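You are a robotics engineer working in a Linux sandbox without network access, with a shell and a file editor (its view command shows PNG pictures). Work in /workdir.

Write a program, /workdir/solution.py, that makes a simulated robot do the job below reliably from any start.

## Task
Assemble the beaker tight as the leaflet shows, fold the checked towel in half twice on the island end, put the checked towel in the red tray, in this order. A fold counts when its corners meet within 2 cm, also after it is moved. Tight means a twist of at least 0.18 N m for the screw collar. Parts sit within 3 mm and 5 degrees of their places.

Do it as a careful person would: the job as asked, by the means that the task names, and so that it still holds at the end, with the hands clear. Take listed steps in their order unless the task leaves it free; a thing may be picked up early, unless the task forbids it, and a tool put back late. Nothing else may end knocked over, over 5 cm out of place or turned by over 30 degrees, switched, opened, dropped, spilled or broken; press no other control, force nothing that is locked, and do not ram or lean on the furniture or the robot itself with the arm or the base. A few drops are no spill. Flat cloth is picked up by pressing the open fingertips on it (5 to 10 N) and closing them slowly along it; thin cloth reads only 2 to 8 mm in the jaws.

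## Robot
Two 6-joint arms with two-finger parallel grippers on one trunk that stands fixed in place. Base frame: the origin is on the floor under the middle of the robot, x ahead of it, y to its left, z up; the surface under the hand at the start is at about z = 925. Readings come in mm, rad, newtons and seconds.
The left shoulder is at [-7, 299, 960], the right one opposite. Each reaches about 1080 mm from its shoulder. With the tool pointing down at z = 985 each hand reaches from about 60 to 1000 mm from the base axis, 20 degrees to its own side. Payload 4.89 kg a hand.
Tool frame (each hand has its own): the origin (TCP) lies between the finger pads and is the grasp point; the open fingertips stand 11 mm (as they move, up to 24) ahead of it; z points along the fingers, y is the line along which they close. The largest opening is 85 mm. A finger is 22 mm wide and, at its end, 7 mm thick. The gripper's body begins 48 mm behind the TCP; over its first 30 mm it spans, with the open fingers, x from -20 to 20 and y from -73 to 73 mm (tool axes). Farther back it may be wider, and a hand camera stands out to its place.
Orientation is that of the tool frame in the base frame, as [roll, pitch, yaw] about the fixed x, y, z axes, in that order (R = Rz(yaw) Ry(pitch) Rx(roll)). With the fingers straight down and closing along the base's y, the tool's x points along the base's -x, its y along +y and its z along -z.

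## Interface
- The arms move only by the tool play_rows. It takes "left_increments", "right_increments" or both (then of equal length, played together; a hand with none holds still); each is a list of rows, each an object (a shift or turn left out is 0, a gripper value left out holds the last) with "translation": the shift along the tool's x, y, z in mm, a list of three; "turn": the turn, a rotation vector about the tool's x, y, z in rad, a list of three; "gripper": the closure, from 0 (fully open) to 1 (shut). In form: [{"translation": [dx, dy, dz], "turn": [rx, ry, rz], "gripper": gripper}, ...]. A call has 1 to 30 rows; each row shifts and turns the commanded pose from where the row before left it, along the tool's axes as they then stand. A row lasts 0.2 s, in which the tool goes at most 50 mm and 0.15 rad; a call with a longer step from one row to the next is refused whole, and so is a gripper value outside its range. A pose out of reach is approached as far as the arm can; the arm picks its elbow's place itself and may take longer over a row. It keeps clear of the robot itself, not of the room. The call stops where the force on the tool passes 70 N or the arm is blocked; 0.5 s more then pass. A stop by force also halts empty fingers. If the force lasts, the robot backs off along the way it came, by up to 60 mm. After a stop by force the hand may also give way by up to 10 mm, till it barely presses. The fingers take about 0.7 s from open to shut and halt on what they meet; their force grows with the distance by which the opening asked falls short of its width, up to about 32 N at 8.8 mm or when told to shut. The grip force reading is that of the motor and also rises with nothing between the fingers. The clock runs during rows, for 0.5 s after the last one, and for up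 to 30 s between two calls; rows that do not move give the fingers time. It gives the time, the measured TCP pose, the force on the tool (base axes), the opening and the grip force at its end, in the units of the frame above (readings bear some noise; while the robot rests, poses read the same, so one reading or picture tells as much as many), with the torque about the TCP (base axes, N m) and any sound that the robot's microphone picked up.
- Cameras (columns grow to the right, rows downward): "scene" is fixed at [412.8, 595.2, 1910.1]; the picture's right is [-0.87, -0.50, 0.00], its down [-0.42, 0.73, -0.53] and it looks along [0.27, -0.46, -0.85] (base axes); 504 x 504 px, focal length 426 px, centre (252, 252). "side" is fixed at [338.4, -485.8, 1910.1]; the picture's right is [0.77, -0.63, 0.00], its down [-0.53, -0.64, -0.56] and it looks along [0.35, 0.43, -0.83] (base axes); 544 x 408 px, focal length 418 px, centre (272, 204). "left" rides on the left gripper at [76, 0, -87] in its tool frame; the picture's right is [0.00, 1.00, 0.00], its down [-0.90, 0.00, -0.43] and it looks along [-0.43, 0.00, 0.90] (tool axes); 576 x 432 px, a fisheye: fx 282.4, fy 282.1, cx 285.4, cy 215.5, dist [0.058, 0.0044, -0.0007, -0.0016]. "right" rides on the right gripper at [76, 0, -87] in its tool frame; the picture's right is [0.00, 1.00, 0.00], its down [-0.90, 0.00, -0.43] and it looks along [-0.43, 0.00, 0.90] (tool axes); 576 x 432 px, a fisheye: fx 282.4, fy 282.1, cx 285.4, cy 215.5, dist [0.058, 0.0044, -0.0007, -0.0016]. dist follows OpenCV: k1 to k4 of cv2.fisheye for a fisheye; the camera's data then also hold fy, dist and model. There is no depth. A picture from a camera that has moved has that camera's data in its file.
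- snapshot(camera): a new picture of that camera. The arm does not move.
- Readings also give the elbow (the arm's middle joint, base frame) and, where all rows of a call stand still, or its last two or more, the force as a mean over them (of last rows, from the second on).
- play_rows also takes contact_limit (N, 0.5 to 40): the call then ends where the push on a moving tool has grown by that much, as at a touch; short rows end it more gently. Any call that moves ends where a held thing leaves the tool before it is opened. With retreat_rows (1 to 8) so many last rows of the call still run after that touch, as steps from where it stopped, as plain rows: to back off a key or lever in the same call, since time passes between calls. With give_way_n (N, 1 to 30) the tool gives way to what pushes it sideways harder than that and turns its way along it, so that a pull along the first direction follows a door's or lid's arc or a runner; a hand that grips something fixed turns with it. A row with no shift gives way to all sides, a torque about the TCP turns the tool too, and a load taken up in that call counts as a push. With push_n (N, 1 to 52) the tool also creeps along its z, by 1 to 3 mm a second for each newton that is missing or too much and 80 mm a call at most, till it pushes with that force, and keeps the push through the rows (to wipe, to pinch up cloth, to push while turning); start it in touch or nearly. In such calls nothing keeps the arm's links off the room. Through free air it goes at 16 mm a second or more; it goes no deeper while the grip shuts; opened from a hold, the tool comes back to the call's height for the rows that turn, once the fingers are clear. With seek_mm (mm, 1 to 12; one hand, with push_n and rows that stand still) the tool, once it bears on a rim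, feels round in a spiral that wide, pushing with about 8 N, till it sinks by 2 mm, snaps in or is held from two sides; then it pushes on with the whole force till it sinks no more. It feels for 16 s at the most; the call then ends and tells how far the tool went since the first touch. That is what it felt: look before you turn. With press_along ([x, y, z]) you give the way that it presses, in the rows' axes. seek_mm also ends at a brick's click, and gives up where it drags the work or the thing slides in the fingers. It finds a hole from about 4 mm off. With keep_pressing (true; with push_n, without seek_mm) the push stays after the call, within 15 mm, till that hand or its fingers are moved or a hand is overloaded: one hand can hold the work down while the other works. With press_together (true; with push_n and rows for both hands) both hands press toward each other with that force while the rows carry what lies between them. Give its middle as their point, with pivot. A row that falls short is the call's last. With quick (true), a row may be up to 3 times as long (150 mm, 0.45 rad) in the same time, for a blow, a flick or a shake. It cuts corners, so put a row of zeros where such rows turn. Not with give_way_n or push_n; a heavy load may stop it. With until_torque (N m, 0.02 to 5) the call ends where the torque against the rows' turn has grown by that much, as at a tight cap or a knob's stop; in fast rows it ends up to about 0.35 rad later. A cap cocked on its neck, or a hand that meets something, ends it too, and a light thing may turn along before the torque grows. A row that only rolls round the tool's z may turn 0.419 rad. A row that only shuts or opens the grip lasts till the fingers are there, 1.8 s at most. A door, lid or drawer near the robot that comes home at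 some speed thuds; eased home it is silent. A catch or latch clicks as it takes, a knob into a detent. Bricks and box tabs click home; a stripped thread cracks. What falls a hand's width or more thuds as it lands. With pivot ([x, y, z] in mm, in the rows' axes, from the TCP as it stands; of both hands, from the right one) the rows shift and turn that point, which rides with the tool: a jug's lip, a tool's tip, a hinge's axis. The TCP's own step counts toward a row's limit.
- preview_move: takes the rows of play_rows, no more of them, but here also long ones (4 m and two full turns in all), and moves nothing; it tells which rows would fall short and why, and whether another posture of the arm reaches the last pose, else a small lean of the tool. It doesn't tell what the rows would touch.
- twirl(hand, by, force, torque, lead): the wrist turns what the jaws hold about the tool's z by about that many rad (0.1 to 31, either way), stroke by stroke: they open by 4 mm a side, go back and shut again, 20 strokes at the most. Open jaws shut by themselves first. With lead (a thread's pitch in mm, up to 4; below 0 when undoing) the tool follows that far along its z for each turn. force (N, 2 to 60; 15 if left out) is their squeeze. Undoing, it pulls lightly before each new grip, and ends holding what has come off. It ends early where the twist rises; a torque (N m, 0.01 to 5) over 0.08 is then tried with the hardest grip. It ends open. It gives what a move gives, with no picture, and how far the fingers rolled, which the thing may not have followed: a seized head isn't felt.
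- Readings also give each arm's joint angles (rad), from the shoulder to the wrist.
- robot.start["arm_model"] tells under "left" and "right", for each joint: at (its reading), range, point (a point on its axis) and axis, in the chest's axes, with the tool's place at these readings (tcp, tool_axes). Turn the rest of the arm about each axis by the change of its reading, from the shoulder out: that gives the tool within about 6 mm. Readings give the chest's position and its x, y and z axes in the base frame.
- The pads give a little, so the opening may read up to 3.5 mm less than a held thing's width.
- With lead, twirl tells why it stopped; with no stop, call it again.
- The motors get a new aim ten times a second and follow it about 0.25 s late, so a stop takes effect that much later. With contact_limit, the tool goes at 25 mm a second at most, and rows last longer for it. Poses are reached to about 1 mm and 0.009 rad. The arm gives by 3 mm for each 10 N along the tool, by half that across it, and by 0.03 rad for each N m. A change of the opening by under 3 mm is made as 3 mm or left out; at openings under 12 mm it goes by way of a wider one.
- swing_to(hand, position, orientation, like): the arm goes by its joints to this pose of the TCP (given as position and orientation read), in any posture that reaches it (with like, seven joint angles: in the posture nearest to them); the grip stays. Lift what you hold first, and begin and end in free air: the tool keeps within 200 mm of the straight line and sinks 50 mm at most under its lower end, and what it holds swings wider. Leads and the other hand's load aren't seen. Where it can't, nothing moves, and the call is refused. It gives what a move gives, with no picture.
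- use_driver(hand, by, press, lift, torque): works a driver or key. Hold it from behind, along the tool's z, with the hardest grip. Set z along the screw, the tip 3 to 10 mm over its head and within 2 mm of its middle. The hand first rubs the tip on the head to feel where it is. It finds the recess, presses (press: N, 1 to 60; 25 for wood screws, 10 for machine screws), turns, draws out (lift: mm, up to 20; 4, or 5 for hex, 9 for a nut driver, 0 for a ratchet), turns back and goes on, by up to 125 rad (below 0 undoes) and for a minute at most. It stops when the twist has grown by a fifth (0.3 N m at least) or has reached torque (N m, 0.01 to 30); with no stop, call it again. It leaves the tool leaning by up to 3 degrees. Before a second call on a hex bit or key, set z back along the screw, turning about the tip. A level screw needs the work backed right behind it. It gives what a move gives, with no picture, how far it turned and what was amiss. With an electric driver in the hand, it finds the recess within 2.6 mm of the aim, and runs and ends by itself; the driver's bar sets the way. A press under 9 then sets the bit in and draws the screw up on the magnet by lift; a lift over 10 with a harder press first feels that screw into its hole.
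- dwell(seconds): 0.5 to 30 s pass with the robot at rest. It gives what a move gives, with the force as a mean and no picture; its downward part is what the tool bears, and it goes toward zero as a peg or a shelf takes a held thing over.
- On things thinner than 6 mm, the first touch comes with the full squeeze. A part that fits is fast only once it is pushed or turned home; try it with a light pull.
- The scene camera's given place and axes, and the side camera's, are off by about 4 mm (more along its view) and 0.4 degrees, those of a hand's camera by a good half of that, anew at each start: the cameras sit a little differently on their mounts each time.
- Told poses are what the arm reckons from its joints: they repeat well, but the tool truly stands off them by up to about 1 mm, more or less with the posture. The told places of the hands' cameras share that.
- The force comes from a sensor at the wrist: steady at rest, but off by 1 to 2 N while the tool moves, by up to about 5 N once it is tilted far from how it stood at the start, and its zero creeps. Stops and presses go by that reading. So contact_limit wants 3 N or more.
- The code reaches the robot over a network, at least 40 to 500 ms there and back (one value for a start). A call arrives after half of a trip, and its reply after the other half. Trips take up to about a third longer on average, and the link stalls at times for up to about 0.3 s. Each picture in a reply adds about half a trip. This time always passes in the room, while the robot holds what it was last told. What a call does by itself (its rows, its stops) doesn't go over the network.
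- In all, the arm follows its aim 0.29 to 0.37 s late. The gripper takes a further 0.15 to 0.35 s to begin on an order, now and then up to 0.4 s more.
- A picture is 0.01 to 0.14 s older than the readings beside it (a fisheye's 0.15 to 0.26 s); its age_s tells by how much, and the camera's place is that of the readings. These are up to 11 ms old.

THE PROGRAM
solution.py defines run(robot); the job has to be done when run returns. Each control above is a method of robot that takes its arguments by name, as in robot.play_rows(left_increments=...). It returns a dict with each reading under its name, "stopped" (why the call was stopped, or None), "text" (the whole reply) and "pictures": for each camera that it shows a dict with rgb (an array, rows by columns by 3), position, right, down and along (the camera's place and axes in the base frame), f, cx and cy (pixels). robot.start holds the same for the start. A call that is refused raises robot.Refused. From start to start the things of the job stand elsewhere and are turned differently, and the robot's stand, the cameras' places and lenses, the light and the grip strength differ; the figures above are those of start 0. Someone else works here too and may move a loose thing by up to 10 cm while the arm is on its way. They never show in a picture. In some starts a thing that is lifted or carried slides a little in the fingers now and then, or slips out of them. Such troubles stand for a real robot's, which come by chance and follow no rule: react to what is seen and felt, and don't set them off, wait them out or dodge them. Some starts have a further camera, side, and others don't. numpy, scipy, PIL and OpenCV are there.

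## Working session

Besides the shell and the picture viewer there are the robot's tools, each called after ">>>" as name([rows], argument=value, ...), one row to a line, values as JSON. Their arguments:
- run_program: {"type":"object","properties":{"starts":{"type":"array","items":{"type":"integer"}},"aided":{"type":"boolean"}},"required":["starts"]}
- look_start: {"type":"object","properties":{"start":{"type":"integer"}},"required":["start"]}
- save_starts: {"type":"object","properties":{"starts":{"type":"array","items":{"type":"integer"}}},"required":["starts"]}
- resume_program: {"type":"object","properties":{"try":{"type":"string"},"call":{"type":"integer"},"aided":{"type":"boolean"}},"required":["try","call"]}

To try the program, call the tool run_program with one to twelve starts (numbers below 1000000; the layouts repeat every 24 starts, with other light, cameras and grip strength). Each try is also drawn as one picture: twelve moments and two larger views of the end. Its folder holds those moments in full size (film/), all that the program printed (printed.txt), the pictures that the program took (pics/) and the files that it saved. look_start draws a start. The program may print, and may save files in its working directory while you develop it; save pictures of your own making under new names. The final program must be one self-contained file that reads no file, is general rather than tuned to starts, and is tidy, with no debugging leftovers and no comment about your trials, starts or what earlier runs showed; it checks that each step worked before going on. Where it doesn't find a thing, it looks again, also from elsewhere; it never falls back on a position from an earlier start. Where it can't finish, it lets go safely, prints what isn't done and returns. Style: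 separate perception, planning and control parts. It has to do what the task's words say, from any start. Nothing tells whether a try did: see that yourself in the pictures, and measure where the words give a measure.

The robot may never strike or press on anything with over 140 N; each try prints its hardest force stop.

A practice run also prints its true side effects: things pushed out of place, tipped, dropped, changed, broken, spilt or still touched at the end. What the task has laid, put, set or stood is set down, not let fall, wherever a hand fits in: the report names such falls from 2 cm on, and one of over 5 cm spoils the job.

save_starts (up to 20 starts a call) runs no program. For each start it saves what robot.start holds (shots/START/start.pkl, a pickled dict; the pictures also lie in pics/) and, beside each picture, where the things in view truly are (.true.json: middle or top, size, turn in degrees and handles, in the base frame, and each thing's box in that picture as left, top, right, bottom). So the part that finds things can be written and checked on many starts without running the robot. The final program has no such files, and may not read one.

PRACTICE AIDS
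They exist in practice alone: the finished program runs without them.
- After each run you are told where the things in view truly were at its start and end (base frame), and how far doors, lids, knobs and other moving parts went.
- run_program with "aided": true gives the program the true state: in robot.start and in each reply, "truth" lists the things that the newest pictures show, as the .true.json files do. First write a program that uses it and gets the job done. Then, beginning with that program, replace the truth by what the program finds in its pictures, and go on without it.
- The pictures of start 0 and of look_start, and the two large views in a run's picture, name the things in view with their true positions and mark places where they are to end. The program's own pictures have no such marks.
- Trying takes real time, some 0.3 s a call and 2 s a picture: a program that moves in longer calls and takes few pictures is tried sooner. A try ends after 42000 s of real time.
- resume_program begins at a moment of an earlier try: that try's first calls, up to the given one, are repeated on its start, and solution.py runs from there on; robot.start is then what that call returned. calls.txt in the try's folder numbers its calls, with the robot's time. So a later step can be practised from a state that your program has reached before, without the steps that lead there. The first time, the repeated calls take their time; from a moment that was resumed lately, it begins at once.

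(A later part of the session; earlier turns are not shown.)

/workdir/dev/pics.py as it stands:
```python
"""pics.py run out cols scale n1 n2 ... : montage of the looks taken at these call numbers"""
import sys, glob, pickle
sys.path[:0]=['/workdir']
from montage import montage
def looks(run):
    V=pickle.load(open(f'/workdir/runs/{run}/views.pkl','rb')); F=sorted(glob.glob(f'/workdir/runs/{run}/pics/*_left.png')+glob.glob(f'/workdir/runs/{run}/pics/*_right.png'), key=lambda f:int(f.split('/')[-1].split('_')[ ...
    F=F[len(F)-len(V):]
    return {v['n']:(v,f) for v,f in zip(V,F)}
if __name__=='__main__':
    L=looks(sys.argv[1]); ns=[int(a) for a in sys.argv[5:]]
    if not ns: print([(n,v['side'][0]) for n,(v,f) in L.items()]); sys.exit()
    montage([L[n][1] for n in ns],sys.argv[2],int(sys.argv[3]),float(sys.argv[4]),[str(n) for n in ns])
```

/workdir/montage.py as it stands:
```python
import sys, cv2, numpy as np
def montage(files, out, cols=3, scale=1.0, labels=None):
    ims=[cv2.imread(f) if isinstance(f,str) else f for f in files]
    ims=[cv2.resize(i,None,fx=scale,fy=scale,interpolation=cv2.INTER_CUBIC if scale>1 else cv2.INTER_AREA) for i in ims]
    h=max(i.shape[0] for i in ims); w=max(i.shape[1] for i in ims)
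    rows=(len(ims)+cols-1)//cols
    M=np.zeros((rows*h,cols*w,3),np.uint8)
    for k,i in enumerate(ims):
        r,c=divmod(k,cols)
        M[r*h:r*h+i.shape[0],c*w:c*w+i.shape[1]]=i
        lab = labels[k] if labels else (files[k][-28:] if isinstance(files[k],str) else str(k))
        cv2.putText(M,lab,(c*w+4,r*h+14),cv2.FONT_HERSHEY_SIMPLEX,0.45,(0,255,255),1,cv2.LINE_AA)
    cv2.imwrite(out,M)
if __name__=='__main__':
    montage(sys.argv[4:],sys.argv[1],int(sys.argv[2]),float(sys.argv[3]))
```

```bash
cd /workdir && ls runs/101_start228 && wc -l runs/101_start228/calls.txt && tail -95 runs/101_start228/calls.txt | cut -c1-200; ls runs/101_start228/pics | tail -50 | tr '\n' ' '
```

```text
calls.txt
film
film.png
pics
printed.txt
solution.py
461 runs/101_start228/calls.txt
367 764.6 s play_rows
368 770.2 s play_rows
369 771.4 s play_rows
370 771.9 s snapshot
371 778.5 s play_rows
372 780.1 s play_rows
373 783.0 s play_rows
374 785.4 s play_rows
375 788.1 s play_rows
376 789.7 s play_rows
377 792.3 s play_rows
378 794.7 s play_rows
379 797.3 s play_rows
380 801.6 s play_rows
381 803.8 s play_rows
382 807.5 s play_rows
383 812.3 s play_rows
384 813.5 s play_rows
385 814.0 s snapshot
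386 817.6 s play_rows
387 818.9 s play_rows
388 819.3 s snapshot
389 824.7 s play_rows
390 826.3 s play_rows
391 832.6 s play_rows
392 833.8 s play_rows
393 834.3 s snapshot
394 836.9 s play_rows
395 838.2 s play_rows
396 838.7 s snapshot
397 845.4 s play_rows
398 846.6 s play_rows
399 847.0 s snapshot
400 848.6 s play_rows
401 850.4 s play_rows
402 852.5 s play_rows
403 854.3 s play_rows
404 857.1 s play_rows
405 864.2 s play_rows
406 866.6 s play_rows
407 869.2 s play_rows
408 872.0 s play_rows
409 873.3 s play_rows
410 873.7 s snapshot
411 875.3 s play_rows
412 879.9 s play_rows
413 882.5 s play_rows
414 884.0 s play_rows
415 885.4 s play_rows
416 886.8 s play_rows
417 890.8 s play_rows
418 892.0 s play_rows
419 895.3 s play_rows
420 897.1 s play_rows
421 899.2 s play_rows
422 900.8 s play_rows
423 902.9 s play_rows
424 904.9 s play_rows
425 912.0 s play_rows
426 916.8 s play_rows
427 921.0 s play_rows
428 922.2 s play_rows
429 922.6 s snapshot
430 927.1 s play_rows
431 928.3 s play_rows
432 928.8 s snapshot
433 931.2 s play_rows
434 932.4 s play_rows
435 932.9 s snapshot
436 935.0 s play_rows
437 936.1 s play_rows
438 936.6 s snapshot
439 939.0 s play_rows
440 940.2 s play_rows
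441 940.6 s snapshot
442 942.7 s play_rows
443 943.9 s play_rows
444 944.3 s snapshot
445 949.2 s play_rows
446 951.8 s play_rows
447 953.0 s play_rows
448 953.4 s snapshot
449 958.1 s play_rows
450 959.3 s play_rows
451 959.8 s snapshot
452 962.9 s play_rows
453 964.2 s play_rows
454 964.7 s snapshot
455 969.3 s play_rows
456 970.5 s play_rows
457 971.0 s snapshot
458 972.8 s play_rows
459 974.8 s play_rows
460 976.0 s play_rows
461 978.0 s play_rows
365_left.json 365_left.png 372_right.json 372_right.png 374_left.json 374_left.png 387_right.json 387_right.png 389_left.json 389_left.png 398_right.json 398_right.png 401_left.json 401_left.png 407_left.json 407_left.png 421_left.json 421_left.png 437_right.json 437_right.png 440_left.json 440_left.png 445_left.json 445_left.png 448_left.json 448_left.png 452_left.json 452_left.png 463_left.json 463_left.png 483_right.json 483_right.png 486_left.json 486_left.png 489_right.json 489_right.png 492_left.json 492_left.png 496_right.json 496_right.png 499_left.json 499_left.png 503_left.json 503_left.png 506_left.json 506_left.png 509_right.json 509_right.png 512_right.json 512_right.png 
```

```bash
cd /workdir && cat dev/src/d1_beaker.py dev/src/e_job.py
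```

```text
@dataclass
class Load:
    """A part between the fingers: its pose in the tool frame, the opening that it reads, and the one asked for."""
    shape: Shape
    held: Pose
    width: float
    asked: float


class Handler:
    """Finds, takes and puts down the beaker's parts with one hand."""

    LONGEST_SLIDE = 45.0
    # The push with which a part that lay upside down is rolled up, and the tilt from which it falls upright.
    ROLLING = {COLLAR: (25, 0.7), COVER: (10, 0.3)}

    def __init__(self, hand, scene):
        self.hand, self.scene, self.load = hand, scene, None

    def go(self, goal, step=45.0):
        self.hand.go(goal, self.scene.obstacles(), self.load and self.load.held(self.load.shape.points), step)

    def look(self):
        view = self.hand.look()
        view.carried = [(self.load.shape, view.tool @ self.load.held)] if self.load else []
        return view

    def views_of(self, target, distance, yaws):
        views = []
        for yaw in yaws:
            self.go(looking_at(target, yaw, distance + 60 * bool(self.load), self.hand.mount, self.hand.arm))
            if not self.load and self.hand.opening < WIDEST - 5:
                self.hand.set_opening(WIDEST)
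            views.append(self.look())
        return views

    def search(self, shape, views, centre, radius, toppled=True):
        floors = [TABLE, BOARD_TOP] + [BOARD_TOP + RING_ON_POST] * (shape is RING)
        return Finder(shape, views, self.scene.others(shape)).search(centre, radius, floors, toppled)

    def survey(self):
        """Find the board, what stands around it and, as far as they show, the parts."""
        scene = self.scene
        for middle in ([760, -330], [700, -450], [700, -150]):
            views = self.views_of(at_height(middle, TABLE), 400, (0.9, -0.9, 0))
            scene.board = find_board(views)
            if scene.board:
                break
        else:
            raise Trouble('the board with the parts is not to be seen')
        scene.clutter = find_clutter(views)
        for shape in (RING, CUP, COLLAR, POST, SPOUT, COVER):
            pose, support = scene.likeliest(shape, self.search(shape, views, scene.board.centre, 200, toppled=False))
            if support > shape.sure:
                scene.note(shape, pose)

    def close_views(self, shape):
        """Two near views of a shape, from the side on which less stands in the way."""
        middle = self.scene.poses[shape](shape.middle)
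        offsets = self.scene.obstacles(shape, *self.scene.fitted) - middle
        in_way = lambda yaw: np.sum(norm(offsets - np.outer(offsets[:, 2], Z - 0.5 * heading(yaw))) < 45)
        yaws = min([(0.9, -0.9), (1.7, 0), (0, -1.7)], key=lambda pair: sum(map(in_way, pair)))
        return self.views_of(middle, 230 + 0.4 * shape.height, yaws)

    def confirm(self, shape):
        """Look from near by where a shape is noted, and correct the note. Gives the views if it is there."""
        scene = self.scene
        for _ in range(3):
            views, noted = self.close_views(shape), scene.poses[shape]
            finder = Finder(shape, views, scene.hiding(shape))
            fits = finder.follow(noted)
            if scene.on_cup(shape):
                fits += finder.follow(noted, (10, 20)) + finder.askew(scene.seat(shape, noted.R))
            pose, support = scene.likeliest(shape, fits + self.search(shape, views, noted.p, 110))
            if shape is CUP and pose.axis[2] > 0.999:
                pose, support = finder.refine(scene.standing(pose), [3, 3, 0.1], 1e-4, (3, 2, 1, 1))
            if support < shape.sure - 0.1:
                break
            scene.note(shape, pose)
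            if norm(pose(shape.middle) - noted(shape.middle)) < 30:
                return views if support > shape.sure else None
        return None

    def locate(self, shape):
        """Find a shape, if need be by looking round for it, and give two near views of it."""
        scene = self.scene
        last = scene.poses[shape].p if shape in scene.poses else scene.board.centre
        places = [last, scene.board.centre] + [last + 260 * heading(a) for a in np.radians([90, -90, 180, 45, -45])]
        views = shape in scene.poses and self.confirm(shape)
        while places and not views:
            place = at_height(np.clip(places.pop(0)[:2], [430, -650], [850, 100]), TABLE)
            fits = self.search(shape, self.views_of(place, 380, (0.9, 0, -0.9)), place, 230)
            pose, support = scene.likeliest(shape, fits)
            if support > shape.sure - 0.1:
                scene.note(shape, pose)
                views = self.confirm(shape)
        if not views:
            raise Trouble(f'the {shape.name} is not to be found')
        return views

    def still_there(self, shape, view):
        return Finder(shape, [view], self.scene.hiding(shape)).support(self.scene.poses[shape]) > 0.19

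    def check_load(self):
        """Measure how the held part sits in the fingers, and give the view."""
        view, load = self.look(), self.load
        pose, support = Finder(load.shape, [view]).refine_held(view.tool @ load.held, view.tool)
        if abs(self.hand.opening - load.width) > 4 or support < 0.1:
            self.abandon()
            raise Trouble(f'the {load.shape.name} has slipped')
        change = norm(pose(load.shape.points) - view.tool(load.held(load.shape.points))).max()
        if support > 0.2 and (change > 2.5 or not load.shape.round):
            if load.shape.round and angle_between(pose.axis, view.tool.R @ load.held.axis) < 0.04:
                pose = Pose(pose(load.shape.middle), view.tool.R @ load.held.R) @ Pose(-load.shape.middle)
            load.held, view.carried = view.tool.inverse() @ pose, [(load.shape, pose)]
        return view

    def take(self, shape, grip, views):
        """Close the fingers on a located shape and lift it a little."""
        hand, scene, first = self.hand, self.scene, self.scene.poses[shape]
        hand.set_opening(grip.opening)
        brink = 8 + tip_ahead(grip.opening) - (grip.tool.inverse()(shape.points)[:, 2].min() if shape.round else 0)
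        self.go(backed_off(first @ grip.tool, brink + 30))
        hand.move(backed_off(first @ grip.tool, brink), step=5, contact_limit=6)
        last = self.look()
        pose, _ = Finder(shape, views + [last], scene.hiding(shape)).settled(first)
        if shape.round:
            pose = Pose(pose.p, turn_onto(first.axis, pose.axis) @ first.R)
        scene.poses[shape], tool = pose, pose @ grip.tool
        if self.still_there(shape, last):
            hand.trim(backed_off(tool, brink))
            if hand.move(tool, step=5, contact_limit=6) or norm(hand.pose.p - tool.p) < 2.5:
                asked = grip.width - 3 if shape is COVER else 0
                hand.set_opening(asked)
                if max(asked + 1, grip.width - 3.5) < hand.opening < grip.width + 3.5:
                    held = hand.pose.inverse() @ pose if shape.round else grip.held.inverse()
                    self.load = Load(shape, held, hand.opening, asked)
                    del scene.poses[shape]
                    hand.rise(18)
                    return self.check_load()
                hand.set_opening(grip.opening)
        scene.misses.append(tool)
        hand.move(backed_off(tool, brink + 30), step=20)
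        raise Trouble(f'the fingers have missed the {shape.name}')

    def tool_for(self, target):
        return target @ self.load.held.inverse()

    def lower_onto(self, target, beyond):
        """Lower the held part from just above to a pose, and on till it touches. Gives how far above it stops."""
        self.hand.move(self.tool_for(target).shifted(-beyond * Z), step=2.5, contact_limit=4)
        return self.height_over(target)

    def height_over(self, target):
        return self.hand.pose(self.load.held.p)[2] - target.p[2]

    def release(self):
        load, self.load = self.load, None
        self.scene.note(load.shape, self.hand.pose @ load.held)
        self.hand.set_opening(load.width + 16)
        self.hand.move(backed_off(self.hand.pose, 55), step=15)

    def put_down(self, target):
        self.go(self.tool_for(target).shifted(25 * Z), 25)
        self.check_load()
        self.hand.trim(self.tool_for(target).shifted(10 * Z))
        self.lower_onto(target, 15)
        if self.load.shape in self.ROLLING and 0.7 < angle_between(target.axis, Z) < 1.5:
            self.roll_up(target.axis, *self.ROLLING[self.load.shape])
        self.release()

    def roll_up(self, axis, push, tilt):
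        """Roll a part that stands on its edge toward upright, so that it does not fall back; it turns in the pads."""
        hand, shift = self.hand, 33 * (tilt - angle_between(axis, Z)) * unit(at_height(axis, 0))
        hand.press(push)
        rows = rows_along([hand.pose.shifted(share * shift) for share in np.linspace(0, 1, 12)])
        hand.play(rows + [STILL] * 2, push_n=push, press_along=list(hand.pose.R.T @ -Z))
        hand.ease()

    def set_down_blindly(self):
        """Lower the held part onto the island, however far it may have slid down in the fingers."""
        hand, load, slide = self.hand, self.load, self.LONGEST_SLIDE * Z
        pose = hand.pose @ load.held
        with suppress(Trouble):
            target = self.within_reach(restings(load.shape, pose.R, self.scene.free_spot(120)))
            lowest = hand.pose.inverse()(pose(load.shape.points) - slide)
            hand.go(self.tool_for(target).shifted(slide), self.scene.obstacles(), lowest, 20)
        pose = hand.pose @ load.held
        self.lower_onto(resting(load.shape, pose.R, at_height(pose(load.shape.middle), TABLE)), 3)
        self.release()

    def abandon(self):
        """Set down what still hangs in the fingers; where they have lost it, note where to look for it."""
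        load, scene = self.load, self.scene
        if load and self.hand.opening > load.asked + 1:
            self.set_down_blindly()
        elif load:
            shape, pose, self.load = load.shape, self.hand.pose @ load.held, None
            if shape is not CUP and norm((pose.p - scene.poses[CUP].p)[:2]) < 25:
                scene.note(shape, scene.seat(shape, pose.R))
            else:
                scene.note(shape, resting(shape, np.eye(3), at_height(pose.p, TABLE)))

    def fetch(self, shape):
        """Have a part in the hand, held so that it can be fitted. One that lies awkwardly is first laid anew."""
        arm, scene = self.hand.arm, self.scene
        if self.load and self.load.shape is shape:
            return self.check_load()
        self.abandon()
        for _ in range(4):
            views = self.locate(shape)
            pose, spot = scene.poses[shape], scene.free_spot(130, shape)
            grip = choose_grip(shape, pose, grips_for(shape), scene, arm)
            if grip:
                return self.take(shape, grip, views)
            plan = turning(shape, pose, spot, scene, arm) or righting(shape, pose, spot, scene, arm)
            if plan:
                self.lay_anew(shape, *plan, views)
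            else:
                self.make_room(shape)
        raise Trouble(f'the {shape.name} cannot be taken as it lies')

    def lay_anew(self, shape, grip, target, views):
        try:
            self.take(shape, grip, views)
            self.put_down(target)
        finally:
            self.abandon()

    def make_room(self, shape):
        """Take away the loose part that stands nearest to a shape."""
        arm, scene = self.hand.arm, self.scene

        def distance(other):
            return norm(scene.poses[other](other.middle) - scene.poses[shape](shape.middle))

        other = min((other for other, _ in scene.others(shape, POST, CUP, *scene.fitted)), key=distance, default=None)
        views = other and distance(other) < 130 and self.locate(other)
        grip = views and distance(other) < 130 and choose_grip(other, scene.poses[other], grips_for(other), scene, arm)
        if not grip:
            raise Trouble(f'the {shape.name} cannot be taken as it lies')
        self.take(other, grip, views)
        self.put_down(self.upright_at(scene.free_spot(130) + other.height * Z))

    def within_reach(self, targets):
        """The first of these poses that the arm can bring the held part to."""
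        for target in targets:
            tool = self.tool_for(target)
            if self.hand.arm.reaches(tool, tool.shifted(90 * Z), obstacles=self.scene.obstacles()):
                return target
        raise Trouble(f'the place of the {self.load.shape.name} is out of reach')

    def upright_at(self, place):
        """A pose of the held part with its top at that place."""
        return self.within_reach(Pose(place, R) for R in upright_turns(self.load.shape, self.load.held, self.hand.pose))


class Assembler(Handler):
    """Puts the beaker together."""

    ENTRY = {RING: 22, SPOUT: 9, COLLAR: 10, COVER: 8}
    WISHED_TWIST, LEAST_TWIST = 0.30, 0.22

    def __init__(self, hand, scene):
        super().__init__(hand, scene)
        self.cup_aside = self.tight = False

    def assemble(self):
        """Work through the leaflet; after a mishap, go on from where things then stand."""
        self.survey()
        for tries_left in reversed(range(16)):
            try:
                return self.carry_on()
            except Trouble:
                if not tries_left:
                    raise

    def carry_on(self):
        if not self.cup_aside or self.scene.poses[CUP].axis[2] < 0.999:
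            self.stand_cup_aside()
        for shape in (RING, SPOUT, COLLAR):
            if shape not in self.scene.fitted:
                self.fit(shape)
        if not self.tight:
            self.tighten()
            self.tight = True
        self.close_cover()

    def stand_cup_aside(self):
        """Stand the cup on the bare island, where the hand has room and the towel will pass it by."""
        self.cup_aside = False
        self.fetch(CUP)
        self.put_down(self.upright_at(self.scene.free_spot(110) + CUP.height * Z))
        self.cup_aside = True

    def aim(self, shape):
        """Bring the held part just over its seat on the cup, and give that seat."""
        scene, views = self.scene, []
        for rise, aside in ((55, 90), (8, 0)):
            seat = self.upright_at(scene.seat(shape).p)
            tool = self.tool_for(seat)
            self.go(tool.shifted((self.ENTRY[shape] + rise) * Z + aside * at_height(tool.R[:, 1], 0)), 25)
            views.append(self.check_load())
            cup, support = Finder(CUP, views, scene.others(CUP)).refine(scene.poses[CUP], [3, 3, 0.2], 1e-4)
            scene.note(CUP, cup if support > 0.2 else scene.poses[CUP])
            if support < 0.2 or not self.still_there(CUP, views[-1]):
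                self.locate(CUP)
                raise Trouble('the cup keeps moving')
        seat = scene.seat(shape, seat.R)
        self.hand.trim(self.tool_for(seat).shifted((self.ENTRY[shape] + 3) * Z))
        return seat

    def hook_on(self, seat, low):
        """Start the held part on the rim slantwise, and give its seat as it then lies."""
        hand = self.hand
        above, beside, drawn, level = hooking(seat, MOUTHS[self.load.shape], low)
        hand.rise(6)
        hand.move(self.tool_for(above), step=5)
        hand.trim(self.tool_for(above))
        hand.move(self.tool_for(beside), step=1.0, contact_limit=3)
        dip = self.height_over(drawn) * Z
        hand.move(self.tool_for(drawn.shifted(dip + 0.3 * Z)), step=1.0)
        hand.move(*(self.tool_for(drawn.toward(level, share).shifted(dip)) for share in np.linspace(0.2, 1, 5)))
        return Pose(at_height(level.p, seat.p[2]), seat.R)

    def slip_on(self, seat):
        """Lower the held part onto its seat; slantwise, where it catches on the rim."""
        hand, shape = self.hand, self.load.shape
        ahead = unit(at_height(hand.pose.R[:, 0] * np.sign(hand.pose.R[0, 0]), 0))
        for low in (None, ahead, np.cross(Z, ahead), -ahead):
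            if self.lower_onto(seat if low is None else self.hook_on(seat, low), 3) > 2.5:
                if shape is not RING:
                    hand.press(10)
                    hand.ease()
                if self.height_over(seat) > 2.5:
                    self.check_load()
            if self.height_over(seat) < 4:
                return
        hand.rise(30)
        self.abandon()
        raise Trouble(f'the {shape.name} does not go onto the cup')

    def put_on(self, shape):
        self.fetch(shape)
        self.slip_on(self.aim(shape))
        self.release()

    def sits(self, shape):
        """Look whether a part that is supposed to be on the cup sits in its place there."""
        scene = self.scene
        if not scene.on_cup(shape):
            return False
        views = self.locate(CUP)
        seat = scene.seat(shape, scene.poses[shape].R)
        pose, support = Finder(shape, views).settled(seat)
        if support < 0.25 or norm(pose.p - seat.p) > 4.5 or angle_between(pose.axis, Z) > 0.1:
            return False
        scene.poses[shape] = Pose(seat.p, pose.R)
        return True

    def fit(self, shape):
        """Put a part on the cup, and see that it sits there."""
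        if not self.sits(shape):
            self.put_on(shape)
            if not self.sits(shape):
                raise Trouble(f'the {shape.name} does not sit in its place')
        self.scene.fitted.append(shape)

    def grip_collar(self):
        """Grip the collar by its upper step, with the wrist turned back for a long stroke."""
        hand, top = self.hand, self.scene.poses[COLLAR].p
        bearing = np.arctan2(*(top - hand.arm.points[0])[1::-1])
        tool = Pose(top + (tip_ahead(COLLAR_STEP_WIDTH) - COLLAR_STEP_HEIGHT + 1.5) * Z, pointing_down(bearing + 2.2))
        hand.set_opening(70)
        self.go(tool.shifted(35 * Z))
        if self.still_there(COLLAR, self.look()) and hand.move(tool.shifted(3 * Z), step=5, contact_limit=6):
            hand.trim(tool)
            hand.set_opening(0)
            if abs(hand.opening - COLLAR_STEP_WIDTH) < 2.5:
                return
            hand.set_opening(70)
        hand.rise(40)
        self.locate(CUP)
        raise Trouble('the fingers have missed the collar')

    def tighten(self):
        """Screw the collar down. The fingertips push on its ledge, which keeps the cup from turning along."""
        hand, scene = self.hand, self.scene
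        for _ in range(4):
            self.grip_collar()
            rest, twist = hand.read('moment')[2], 0.0
            hand.press(35)
            if not hand.play([{'turn': [0, 0, 0.15]}] * 30, push_n=35, until_torque=0.08):
                hand.press(52)
                for _ in range(11):
                    hand.play([{'turn': [0, 0, 0.025]}] * 3, push_n=52)
                    twist = max(twist, hand.read('moment')[2] - rest)
                    if twist > self.WISHED_TWIST:
                        break
            hand.ease()
            top = hand.pose.p + (COLLAR_STEP_HEIGHT - tip_ahead(COLLAR_STEP_WIDTH)) * Z
            scene.note(CUP, Pose(at_height(top, scene.poses[CUP].p[2])))
            scene.poses[COLLAR] = Pose(top)
            hand.set_opening(70)
            hand.rise(35)
            if twist > self.LEAST_TWIST and top[2] - scene.poses[CUP].p[2] < TIGHT_COLLAR + 1.8:
                return
        raise Trouble('the collar does not come tight')

    def close_cover(self):
        """Put the cover on and press it home with the fingertips, till it snaps."""
        hand = self.hand
        self.fetch(COVER)
        hand.rig.sounds = ''
        self.put_on(COVER)
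        if 'snap' in hand.rig.sounds:
            return
        tool = Pose(self.scene.poses[COVER].p + tip_ahead(10) * Z, pointing_down())
        self.go(tool.shifted(25 * Z))
        hand.set_opening(10)
        hand.trim(tool.shifted(20 * Z))
        if self.still_there(COVER, self.look()) and not hand.move(tool.shifted(-12 * Z), step=2.5, contact_limit=4):
            for force in (15, 30, 42, 52):
                hand.press(force, 8)
                if 'snap' in hand.rig.sounds:
                    break
            hand.ease()
        snapped = 'snap' in hand.rig.sounds
        hand.rise(60)
        hand.set_opening(WIDEST)
        if not snapped:
            self.locate(CUP)
            raise Trouble('the cover does not snap on')

# ======================================================================================================
# The job
# ======================================================================================================

def attempt(step, otherwise):
    """Do a step; where it fails, print what is left undone. Tells whether it worked."""
    try:
        step()
    except Exception as trouble:
        print(f'Not done: {otherwise} ({trouble}).')
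        return False
    return True


def run(robot):
    rig, scene = Rig(robot), Scene()
    assembler, folder = Assembler(rig.right, scene), Folder(rig, scene)
    if not attempt(rig.calibrate, 'the beaker and the towel are untouched'):
        return
    if not attempt(assembler.assemble, 'the beaker is not assembled'):
        attempt(assembler.abandon, 'a part of the beaker is not put down')
    if not attempt(folder.finish, 'the towel is not folded twice and in the tray'):
        attempt(folder.put_back, 'the towel is not put down')
    attempt(folder.stand_clear, 'the hands are not parked')
```

```bash
cd /workdir && cat dev/montage.py 2>/dev/null | head -30; ls dev/*.py | tr '\n' ' '; python - <<'E'
import sys; sys.path.insert(0,'dev')
from montage import montage
import glob
fs=sorted(glob.glob('runs/101_start228/pics/*.png'),key=lambda f:int(f.split('/')[-1].split('_')[0]))
print(fs[-13:])
E
```

```text
dev/ba.py dev/base0.py dev/cam.py dev/collect_body.py dev/crop.py dev/debug.py dev/debug_towel.py dev/ed.py dev/final_073.py dev/final_095.py dev/final_101.py dev/lab.py dev/lab2.py dev/lab3.py dev/lib.py dev/m.py dev/pics.py dev/pv.py dev/sum.py dev/t1.py dev/t10.py dev/t11.py dev/t12.py dev/t13.py dev/t14.py dev/t15.py dev/t16.py dev/t17.py dev/t18.py dev/t19.py dev/t2.py dev/t3.py dev/t30.py dev/t31.py dev/t32.py dev/t33.py dev/t34.py dev/t35.py dev/t36.py dev/t37.py dev/t38.py dev/t39.py dev/t4.py dev/t40.py dev/t41.py dev/t42.py dev/t43.py dev/t44.py dev/t45.py dev/t46.py dev/t47.py dev/t48.py dev/t49.py dev/t5.py dev/t50.py dev/t6.py dev/t7.py dev/t8.py dev/t9.py dev/tz.py dev/x1.py dev/x2.py dev/x3.py dev/x4.py dev/x5.py dev/x6.py dev/x7.py dev/x8.py dev/xb.py dev/xr.py dev/xt.py dev/xt2.py dev/xt3.py dev/xt4.py dev/zoom.py ['runs/101_start228/pics/448_left.png',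 'runs/101_start228/pics/452_left.png', 'runs/101_start228/pics/463_left.png', 'runs/101_start228/pics/483_right.png', 'runs/101_start228/pics/486_left.png', 'runs/101_start228/pics/489_right.png', 'runs/101_start228/pics/492_left.png', 'runs/101_start228/pics/496_right.png', 'runs/101_start228/pics/499_left.png', 'runs/101_start228/pics/503_left.png', 'runs/101_start228/pics/506_left.png', 'runs/101_start228/pics/509_right.png', 'runs/101_start228/pics/512_right.png']
```

```bash
cd /workdir && cat dev/src/b3_flat.py dev/src/d0_hand.py
```

```text
@dataclass
class Quad:
    """Four corners on the island, anticlockwise from the near right one."""
    corners: np.ndarray

    @property
    def centre(self):
        return self.corners.mean(axis=0)

    @property
    def forward(self):
        return unit(self.corners[1] + self.corners[2] - self.corners[0] - self.corners[3])

    @property
    def leftward(self):
        return np.cross(Z, self.forward)

    @property
    def size(self):
        sides = norm(np.roll(self.corners, -1, axis=0) - self.corners)
        return (sides[:2] + sides[2:]) / 2

    def corner_toward(self, way):
        return self.corners[np.argmax((self.corners - self.centre) @ way)]

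    def outside(self, points):
        """How far the points lie outside; below 0 inside."""
        normals = unit(np.cross(np.roll(self.corners, -1, axis=0) - self.corners, Z))
        return np.max([(points - corner) @ normal for corner, normal in zip(self.corners, normals)], axis=0)


class PlanView:
    """The island from above at one height, put together from several views."""

    def __init__(self, views, z, cell=2.0, low=(220, -850), high=(1120, 700)):
        self.views, self.z, self.cell = views, z, cell
        xs, ys = np.arange(low[0], high[0], cell), np.arange(low[1], high[1], cell)
        self.places = np.stack(np.broadcast_arrays(xs[:, None], ys[None], z), axis=-1).astype(np.float32)
        self.uv = [view.project(self.places) for view in views]
        self.seen = np.array([sample(view.sees(), uv) > 0.5 for view, uv in zip(views, self.uv)])

    def where(self, test, nearest=False):
        """The cells that pass the test in most of the views that show them, or else in the nearest of these."""
        votes = np.array([sample(np.float32(test(view)), uv) for view, uv in zip(self.views, self.uv)])
        voting = self.seen
        if nearest:
            nearness = self.seen / np.array([norm(self.places - view.camera.p) for view in self.views])
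            voting = self.seen & (nearness == nearness.max(axis=0))
        return np.uint8((votes * voting).sum(axis=0) > 0.51 * voting.sum(axis=0))

    def tidied(self, mask, operation, width):
        disc = cv2.getStructuringElement(cv2.MORPH_ELLIPSE, (int(width / self.cell) | 1,) * 2)
        return cv2.morphologyEx(mask, operation, disc, borderType=cv2.BORDER_CONSTANT, borderValue=0)

    @staticmethod
    def largest(mask):
        labels, count = ndimage.label(mask)
        return labels == np.bincount(labels.ravel())[1:].argmax() + 1 if count else np.zeros(mask.shape, bool)

    def rectangle(self, mask):
        corners = cv2.boxPoints(cv2.minAreaRect(np.ascontiguousarray(self.places[mask][:, :2])))
        offsets = corners - corners.mean(axis=0)
        corners = corners[np.argsort(np.arctan2(offsets[:, 1], offsets[:, 0]))]
        first = np.argmin([(corners[k] + corners[k - 1])[0] - (corners[k - 2] + corners[k - 3])[0] for k in range(4)])
        return Quad(np.c_[np.roll(corners, -first, axis=0), np.full(4, self.z)])


BOARD_TOP = TABLE + 12
TRAY_RIM = TABLE + 35
TRAY_SIZE = (214, 294)
TOWEL_SIZE = np.array([297.0, 417.0])


def find_board(views):
    plan = PlanView(views, BOARD_TOP)
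    wood = plan.where(lambda view: (abs(view.red - view.blue - 0.55) < 0.22) & (view.blue < -0.2) & (view.red > 0.08))
    wood = plan.tidied(wood, cv2.MORPH_OPEN, 10) > 0
    if plan.largest(wood).sum() * plan.cell ** 2 < 20000:
        return None
    core = plan.rectangle(plan.largest(wood))
    longer = Quad(core.corners + np.outer([-70, 70, 70, -70], core.forward))
    return plan.rectangle(wood & (longer.outside(plan.places) < 0))


def find_clutter(views):
    """Points on the heap of orange cloth beside the board."""
    plan = PlanView(views, TABLE + 25, 8.0)
    heap = plan.tidied(plan.where(lambda view: (view.red > 0.28) & (view.blue < -0.4)), cv2.MORPH_OPEN, 24)
    return plan.places[plan.tidied(heap, cv2.MORPH_ERODE, 24) > 0] + 20 * Z


def find_edge(views):
    """The x of the island's near edge in front of the robot, as all views from over the island show it, or None."""
    plan = PlanView(views, TABLE, 1.0, (150, -220), (min(view.camera.p[0] for view in views) + 20, 220))
    cloth = plan.tidied(plan.tidied(stripes_in(plan), cv2.MORPH_CLOSE, 44), cv2.MORPH_DILATE, 12)
    profiles = []
    for view, uv, seen in zip(views, plan.uv, plan.seen):
        colour = cv2.GaussianBlur(sample(view.colour, uv), (0, 0), 1.5)
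        bare = sample(np.float32((np.hypot(view.red, view.blue) < 0.1) & (np.abs(view.light) < 0.45)), uv)
        inside, outside = (np.roll(ndimage.uniform_filter1d(bare, 24, axis=0), shift, axis=0) for shift in (-17, 17))
        seen = ndimage.minimum_filter1d(seen & (cloth == 0), 25, axis=0)
        steps = np.minimum(norm(np.gradient(colour, axis=0)), 0.03) * np.maximum(inside - 0.7 * outside, 0) * seen
        profiles.append(steps.sum(axis=1) / np.maximum(seen.sum(axis=1), 150))
    scores = ndimage.maximum_filter1d(profiles, 5, axis=1).min(axis=0)[:-40]
    rim = np.flatnonzero(scores > 0.7 * scores.max(initial=0))
    return float(plan.places[rim[rim > rim.max() - 12], 0, 0].mean()) if scores.max(initial=0) > 0.007 else None


def long_axis(quad):
    """The way along the longer sides that leads away from the robot."""
    axis = quad.forward if quad.size[0] > quad.size[1] else quad.leftward
    return axis * np.sign(axis[0])


def find_tray(views, way=None):
    """The tray's rim. Where a way along it is given, the end in that way may be hidden."""
    plan = PlanView(views, TRAY_RIM)
    red = plan.tidied(plan.where(lambda view: (view.red > 0.3) & (view.blue > -0.3 * view.red)), cv2.MORPH_OPEN, 4)
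    red = plan.largest(plan.tidied(red, cv2.MORPH_CLOSE, 10))
    if red.sum() * plan.cell ** 2 < 8000:
        return None
    tray = plan.rectangle(red)
    if way is not None:
        axis = max((tray.forward, tray.leftward, -tray.forward, -tray.leftward), key=lambda axis: axis @ way)
        runs = tray.corners @ axis
        tray = Quad(tray.corners + np.outer((runs > runs.mean()) * (TRAY_SIZE[1] - np.ptp(runs)), axis))
    return tray if np.abs(np.sort(tray.size) - TRAY_SIZE).max() < 18 else None


@dataclass
class Cloth(Quad):
    """The towel's outline. fill is the share of the four corners' area that it covers, stray what lies outside."""
    fill: float
    stray: float
    whole: bool

    @property
    def folds(self):
        """How often it is folded in half: 0, 1 or 2; None where it lies otherwise."""
        if self.fill > 0.92 and self.stray < 16:
            for folds, size in enumerate((self.size, self.size * [2, 1], np.sort(self.size) * 2)):
                if np.all(size < TOWEL_SIZE + 28) and np.all(size > TOWEL_SIZE - (24, 24, 46)[folds]):
                    return folds
        return None


def stripes_in(plan, nearest=False):
    """The cells that show the towel's green stripes."""
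    def green(view):
        return (np.minimum(-view.red, -view.blue) > 0.09) & (view.light > -0.9) & (view.blue > -0.6)

    return plan.tidied(plan.where(green, nearest), cv2.MORPH_OPEN, 3)


def find_corner(views, corner, ways, lengths):
    """The towel's corner near a supposed one, or None. Its two edges run off the given ways, flat for such lengths."""
    plan = PlanView(views, corner[2], 1.0, corner - 200, corner + 200)
    runs = (plan.places[stripes_in(plan) > 0] - corner) @ np.transpose(ways)
    runs = runs[np.all((runs > -30) & (runs < lengths), axis=1)]
    flat = [np.sort(runs[runs[:, 1 - k] > 30, k]) for k in (0, 1)]
    if min(map(len, flat)) < 200:
        return None
    shift = np.array([side[8] - 1 for side in flat])
    return corner + shift @ np.array(ways) if np.abs(shift).max() < 20 else None


def find_towel(views, rises=(2, 7, 12)):
    """The towel's outline, at that height over the island at which the views agree best on its stripes."""
    plan = max((PlanView(views, TABLE + rise, 1.5) for rise in rises), key=lambda plan: stripes_in(plan).sum())
    stripes = stripes_in(plan, nearest=True)
    cloth = plan.largest(plan.tidied(stripes, cv2.MORPH_CLOSE, 44))
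    if cloth.sum() * plan.cell ** 2 < 8000:
        return None
    frame, points = plan.rectangle(cloth), plan.places[cloth & (stripes > 0)]
    lines = []
    for start, end in zip(frame.corners, np.roll(frame.corners, -1, axis=0)):
        along = unit(end - start)
        out = np.cross(along, Z)
        u, v = (points - start) @ along, (points - start) @ out
        bins = np.int32(u / norm(end - start) * max(3, int(norm(end - start) / 38)) * 0.999)
        ends = np.array([(u[bins == k][v[bins == k].argmax()], v[bins == k].max()) for k in np.unique(bins)])
        slopes = [(b[1] - a[1]) / (b[0] - a[0]) for a in ends for b in ends if b[0] > a[0] + 25]
        slope = np.clip(np.median(slopes or [0]), -0.4, 0.4)
        offset = np.median(ends[:, 1] - slope * ends[:, 0]) + plan.cell / 2
        normal = out - slope * along
        lines.append(np.r_[normal[:2], normal @ (start + offset * out)])
    pairs = [np.array([lines[k - 1], lines[k]]) for k in range(4)]
    quad = Quad(np.array([at_height(np.linalg.solve(pair[:, :2], pair[:, 2]), plan.z) for pair in pairs]))
    depth = quad.outside(plan.places)
    return Cloth(quad.corners, fill=cloth[depth < -12].sum() / max(1, np.sum(depth < -12)),
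                 stray=max(0.0, np.percentile(depth[cloth], 99.9)),
                 whole=plan.seen.any(axis=0)[np.abs(depth) < 8].mean() > 0.97)


# ======================================================================================================
# Control
# ======================================================================================================

STILL = {}


def closure(opening):
    return float(np.clip(1 - opening / WIDEST, 0, 1))


def rows_along(poses):
    return [{'translation': (a.R.T @ (b.p - a.p)).tolist(), 'turn': rotvec(a.R.T @ b.R).tolist()}
            for a, b in zip(poses, poses[1:])]


class Rig:
    """The robot: both hands, and its latest readings."""

    def __init__(self, robot):
        self.robot, self.reading, self.sounds = robot, robot.start, ''
        self.left, self.right = Hand(self, 'left'), Hand(self, 'right')

    def calibrate(self):
        self.left.calibrate(Pose(np.array([430.0, 330, 1230]), pointing_down(0, 0.15)))
        self.right.calibrate(Pose(np.array([470.0, -330, 1230]), pointing_down(0, 0.15)))

    def play(self, rows, **options):
        """Play rows, given by hand. Tells whether they ran to their end."""
        for first in range(0, max(map(len, rows.values())), 30):
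            chunks = {hand.side + '_increments': some[first:first + 30] for hand, some in rows.items()}
            try:
                self.reading = self.robot.play_rows(**chunks, **options)
            except self.robot.Refused as refusal:
                raise Trouble(f'a move was refused: {refusal}') from refusal
            self.sounds += ' '.join(line for line in self.reading['text'].splitlines() if line.startswith('heard'))
            if self.reading['stopped']:
                return False
        return True

    def follow(self, ways, step=45.0, **options):
        """Take hands through equally long lists of poses, in straight lines and in time with each other."""
        paths = {hand: [hand.pose] for hand in ways}
        for goals in zip(*ways.values()):
            legs = [(path[-1], goal) for path, goal in zip(paths.values(), goals)]
            count = max(max(norm(b.p - a.p) / step, norm(rotvec(a.R.T @ b.R)) / 0.12) for a, b in legs) // 1 + 1
            for path, (a, b) in zip(paths.values(), legs):
                path += [a.toward(b, share) for share in np.arange(1, count + 1) / count]
        return self.play({hand: rows_along(path) + [STILL] for hand, path in paths.items()}, **options)

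    def set_openings(self, hands, opening):
        self.play({hand: [{'gripper': closure(opening)}] for hand in hands})


class Hand:
    """One arm with its gripper and its camera."""

    def __init__(self, rig, side):
        self.rig, self.side, self.arm = rig, side, ArmModel(rig.reading, side)
        self.mount = self.cast = None

    def read(self, name):
        return np.array(self.rig.reading[f'{self.side}_{name}'], float)

    @property
    def pose(self):
        return Pose(self.read('position'), Rotation.from_euler('xyz', self.read('orientation')).as_matrix())

    @property
    def opening(self):
        return float(self.read('grip_width'))

    @property
    def joints(self):
        return self.read('joint angles')[self.arm.used]

    def tipping(self, way):
        """How much more the fingertip on that side bears than the other one."""
        moment = 1000 * self.read('moment') - np.cross(tip_ahead(self.opening) * self.pose.axis, self.read('ft_force'))
        return float(moment @ np.cross(way, Z)) / (self.opening / 2 + 3)

    def play(self, rows, **options):
        return self.rig.play({self: rows}, **options)

    def move(self, *poses, step=45.0, **options):
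        return self.rig.follow({self: poses}, step, **options)

    def rise(self, distance):
        return self.move(self.pose.shifted(distance * Z), step=20)

    def trim(self, goal):
        """Take up what a move has left over."""
        for _ in range(3):
            if norm(goal.p - self.pose.p) > 0.3 or norm(rotvec(goal.R.T @ self.pose.R)) > 0.004:
                self.move(goal)

    def travel(self, goal, height=0.0, step=45.0):
        """Go to a pose by way of a height, turning the way that the joints allow and coming down slowly."""
        start, ends = self.pose, (self.joints, self.arm.solve(goal, 0.05))
        if ends[1] is None:
            raise Trouble('a pose is out of reach')
        first, last = (at_height(pose.p, max(pose.p[2], height)) for pose in (start, goal))
        while last[2] > goal.p[2] and self.arm.solve(Pose(last, goal.R), 0.05) is None:
            last = last + 15 * unit(at_height(self.arm.points[0] - last, 0))
        turning = np.abs(ends[1] - ends[0])[[0, -1]].sum() + angle_between(start.axis, goal.axis)
        shares = np.linspace(0, 1, int(max(norm(last - first) / step, turning / 0.13)) + 2)
        turns = [Rotation.from_matrix(self.arm.forward(ends[0] + s * (ends[1] - ends[0]))[0].R) for s in shares]
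        across = [Pose(first + s * (last - first), R.as_matrix()) for s, R in zip(shares[1:-1], turns[1:-1])]
        count = int(norm(last - goal.p) / (18 if lean_of(goal) < 0.7 else 10)) + 2
        down = [Pose(place, goal.R) for place in np.linspace(last, goal.p, count)]
        if not self.move(Pose(first, start.R), *across, *down, step=step):
            raise Trouble('a move was stopped: ' + self.rig.reading['stopped'])

    def go(self, goal, obstacles, carried=None, step=45.0, least=0.0):
        """Travel to a pose over whatever stands in the way; carried are the points of a load, in the tool frame."""
        bodies = [hand_points(self.opening), WRIST] + ([] if carried is None else [carried])
        self.travel(goal, max(least, *(cruising_height(self.pose, goal, body, obstacles) for body in bodies)), step)

    def press(self, force, count=6):
        """Press straight down, for so many rows. The push stays on until the next one changes it."""
        self.play([STILL] * count, push_n=force, press_along=list(self.pose.R.T @ -Z))

    def ease(self):
        self.press(1, 8)

    def set_opening(self, opening):
        self.rig.set_openings([self], opening)

    def look(self):
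        self.play([STILL])
        picture = self.rig.robot.snapshot(camera=self.side)['pictures'][self.side]
        return View(picture, self.pose, self.opening, self.mount, self.cast)

    def calibrate(self, goal):
        """Learn the camera's mounting and colours, over the bare island."""
        self.set_opening(WIDEST)
        for back in (0, 40, 80):
            self.travel(goal.shifted(-back * X), self.pose.p[2])
            view = self.look()
            mount, support = calibrate(view)
            if support > 0.6:
                self.mount, self.cast = mount, view.cast
                return
        raise Trouble(f'the {self.side} camera does not show its fingers')
```

```bash
cd /workdir && cat dev/pv.py; python - <<'E'
import sys; sys.path.insert(0,'dev')
import glob, cv2, numpy as np
fs=sorted(glob.glob('runs/101_start228/pics/*.png'),key=lambda f:int(f.split('/')[-1].split('_')[0]))[-13:-1]
ims=[cv2.resize(cv2.imread(f),None,fx=0.66,fy=0.66) for f in fs]
for f,i in zip(fs,ims): cv2.putText(i,f.split('/')[-1],(5,20),0,0.6,(0,0,255),2)
cv2.imwrite('v/a.png',np.vstack([np.hstack(ims[k:k+4]) for k in (0,4,8)]))
E
```

```text
"""pv.py run:n run:n ... [c=3] [s=1]: whole looks by call number -> v/a.png"""
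import sys, glob; sys.path[:0]=['/workdir','/workdir/dev']
from pics import looks; from montage import montage
F=[];N=[];c=3;s=1.0
for a in sys.argv[1:]:
    if a[:2]=='c=': c=int(a[2:]); continue
    if a[:2]=='s=': s=float(a[2:]); continue
    r,_,ix=a.partition(':'); r=glob.glob(f'/workdir/runs/{r}*')[0].split('/')[-1]
    L=looks(r); ns=[min(L,key=lambda k:abs(k-int(i))) for i in ix.split(',')]
    F+=[L[n][1] for n in ns]; N+=[f'{r[:3]}/{r[9:]}:{n}' for n in ns]
montage(F,'/workdir/v/a.png',c,s,N)
```

View /workdir/v/a.png

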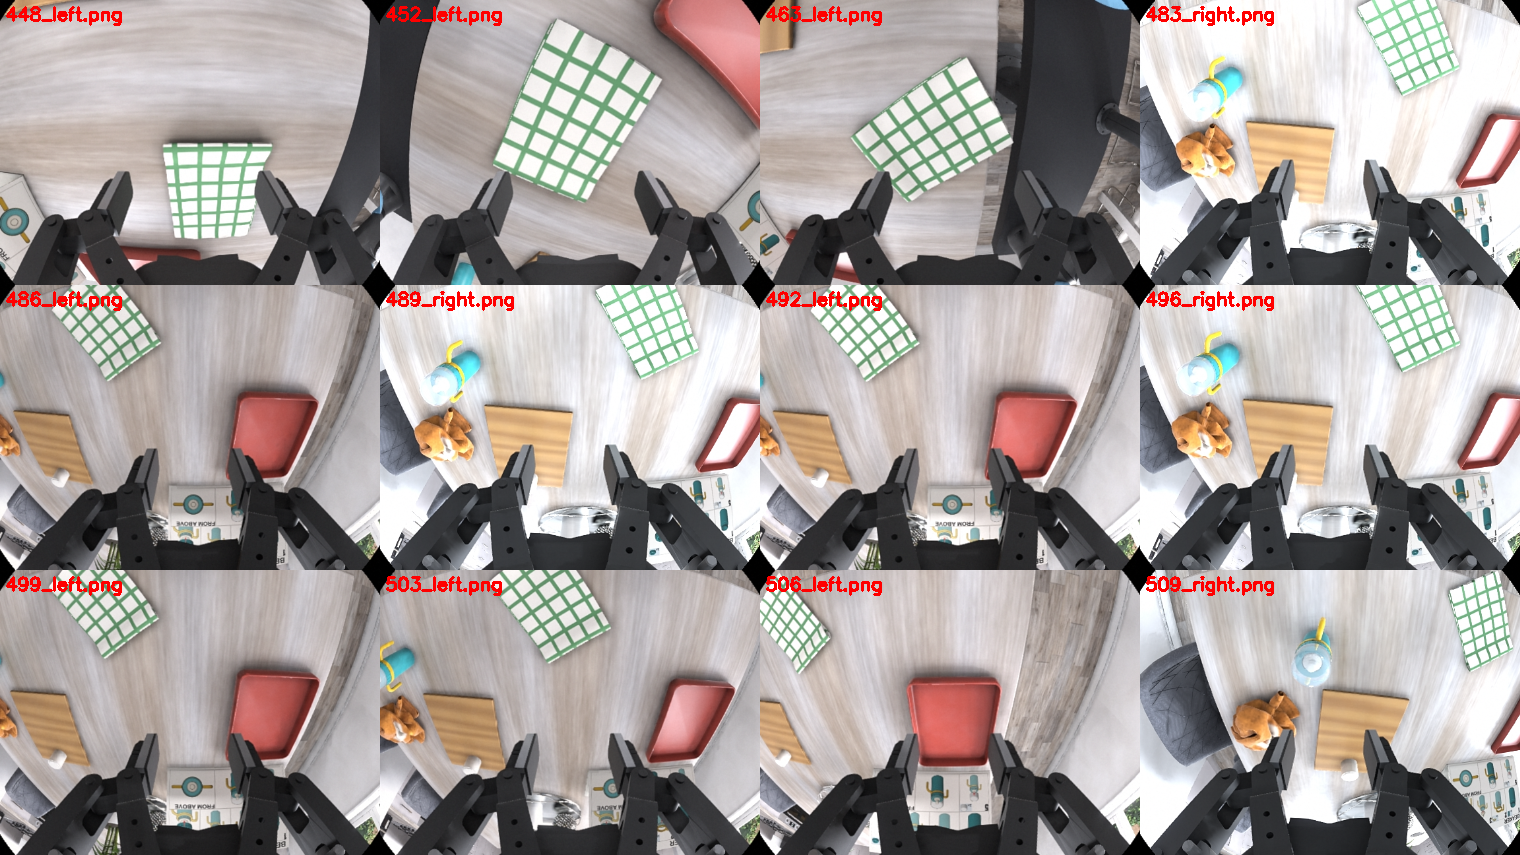

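```bash
cd /workdir && cat dev/pics.py; cat dev/xt4.py | head -60; cat build.sh; python - <<'E'
import sys; sys.path.insert(0,'dev')
import glob, cv2, numpy as np
fs=sorted(glob.glob('runs/101_start231/pics/*.png'),key=lambda f:int(f.split('/')[-1].split('_')[0]))
calls=[l.split() for l in open('runs/101_start231/calls.txt') if 'snapshot' in l]
fs=fs[-len(calls):]
print(len(fs)); print([(c[0],c[1]) for c in calls])
sel=[(c,f) for c,f in zip(calls,fs) if 190<float(c[1])<420]
ims=[]
for c,f in sel:
    i=cv2.resize(cv2.imread(f),None,fx=0.5,fy=0.5); cv2.putText(i,c[0]+' '+c[1],(5,20),0,0.6,(0,0,255),2); ims.append(i)
while len(ims)%6: ims.append(ims[0]*0)
cv2.imwrite('v/a.png',np.vstack([np.hstack(ims[k:k+6]) for k in range(0,len(ims),6)]))
E
```

```text
"""pics.py run out cols scale n1 n2 ... : montage of the looks taken at these call numbers"""
import sys, glob, pickle
sys.path[:0]=['/workdir']
from montage import montage
def looks(run):
    V=pickle.load(open(f'/workdir/runs/{run}/views.pkl','rb')); F=sorted(glob.glob(f'/workdir/runs/{run}/pics/*_left.png')+glob.glob(f'/workdir/runs/{run}/pics/*_right.png'), key=lambda f:int(f.split('/')[-1].split('_')[0]))
    F=F[len(F)-len(V):]
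    return {v['n']:(v,f) for v,f in zip(V,F)}
if __name__=='__main__':
    L=looks(sys.argv[1]); ns=[int(a) for a in sys.argv[5:]]
    if not ns: print([(n,v['side'][0]) for n,(v,f) in L.items()]); sys.exit()
    montage([L[n][1] for n in ns],sys.argv[2],int(sys.argv[3]),float(sys.argv[4]),[str(n) for n in ns])

def run(robot):
    """towel only, no pats"""
    rig, scene = Rig(robot), Scene()
    rig.calibrate()
    job = Assembler(rig.right, scene)
    scene.board = find_board(job.views_of(at_height([760, -330], TABLE), 400, (0.9, -0.9, 0)))
    scene.clutter = grid(scene.board.centre + 115 * Z, 120, 30)
    folder = Folder(rig, scene)
    folder.pat = lambda *a: None
    folder.finish()
    print(_towel())
#!/bin/sh
# build.sh [final|extra.py]
cd /workdir
if [ "$1" = final ]; then
python - <<'PY'
import glob
parts = [open(f).read().strip('\n') for f in sorted(glob.glob('dev/src/[a-e]*.py'))]
open('solution.py', 'w').write('\n\n\n'.join(parts) + '\n')
PY
else cat dev/src/[a-e]*.py $1 dev/debug.py > solution.py; fi
python -m py_compile solution.py && rm -rf __pycache__
93
[('4', '6.9'), ('8', '12.3'), ('11', '17.1'), ('14', '23.4'), ('17', '28.0'), ('20', '39.5'), ('24', '48.8'), ('29', '56.4'), ('37', '68.2'), ('40', '73.9'), ('50', '89.5'), ('53', '95.3'), ('58', '107.2'), ('66', '117.7'), ('69', '125.4'), ('79', '144.4'), ('82', '150.4'), ('87', '164.1'), ('95', '174.7'), ('99', '184.6'), ('102', '190.0'), ('112', '206.7'), ('115', '212.5'), ('119', '225.0'), ('122', '231.1'), ('127', '245.9'), ('135', '256.3'), ('139', '263.0'), ('142', '269.1'), ('147', '280.8'), ('155', '290.9'), ('158', '295.3'), ('162', '301.2'), ('166', '310.5'), ('170', '323.8'), ('173', '329.9'), ('178', '341.2'), ('186', '352.3'), ('195', '377.0'), ('198', '383.1'), ('201', '390.4'), ('205',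 '400.1'), ('208', '407.9'), ('211', '413.8'), ('216', '422.7'), ('224', '433.2'), ('227', '440.0'), ('237', '456.2'), ('240', '462.1'), ('243', '469.4'), ('247', '479.1'), ('250', '486.7'), ('253', '492.5'), ('256', '500.0'), ('259', '505.9'), ('262', '513.3'), ('265', '519.4'), ('268', '526.8'), ('271', '532.6'), ('274', '539.9'), ('277', '545.8'), ('280', '553.0'), ('283', '559.1'), ('286', '566.2'), ('289', '572.1'), ('293', '582.9'), ('297', '592.4'), ('300', '599.5'), ('304', '609.2'), ('308', '620.1'), ('311', '626.0'), ('314', '632.0'), ('317', '636.3'), ('320', '640.4'), ('323', '644.0'), ('330', '659.7'), ('332', '661.1'), ('344', '688.3'), ('346', '689.7'), ('354', '709.0'), ('357', '715.3'), ('363', '727.3'), ('374', '750.2'), ('388', '784.9'), ('391', '790.1'), ('396', '803.4'), ('399', '807.1'), ('403', '819.6'), ('414', '844.7'), ('428', '888.2'), ('436', '910.7'), ('439', '915.3'), ('442', '919.5')]
```

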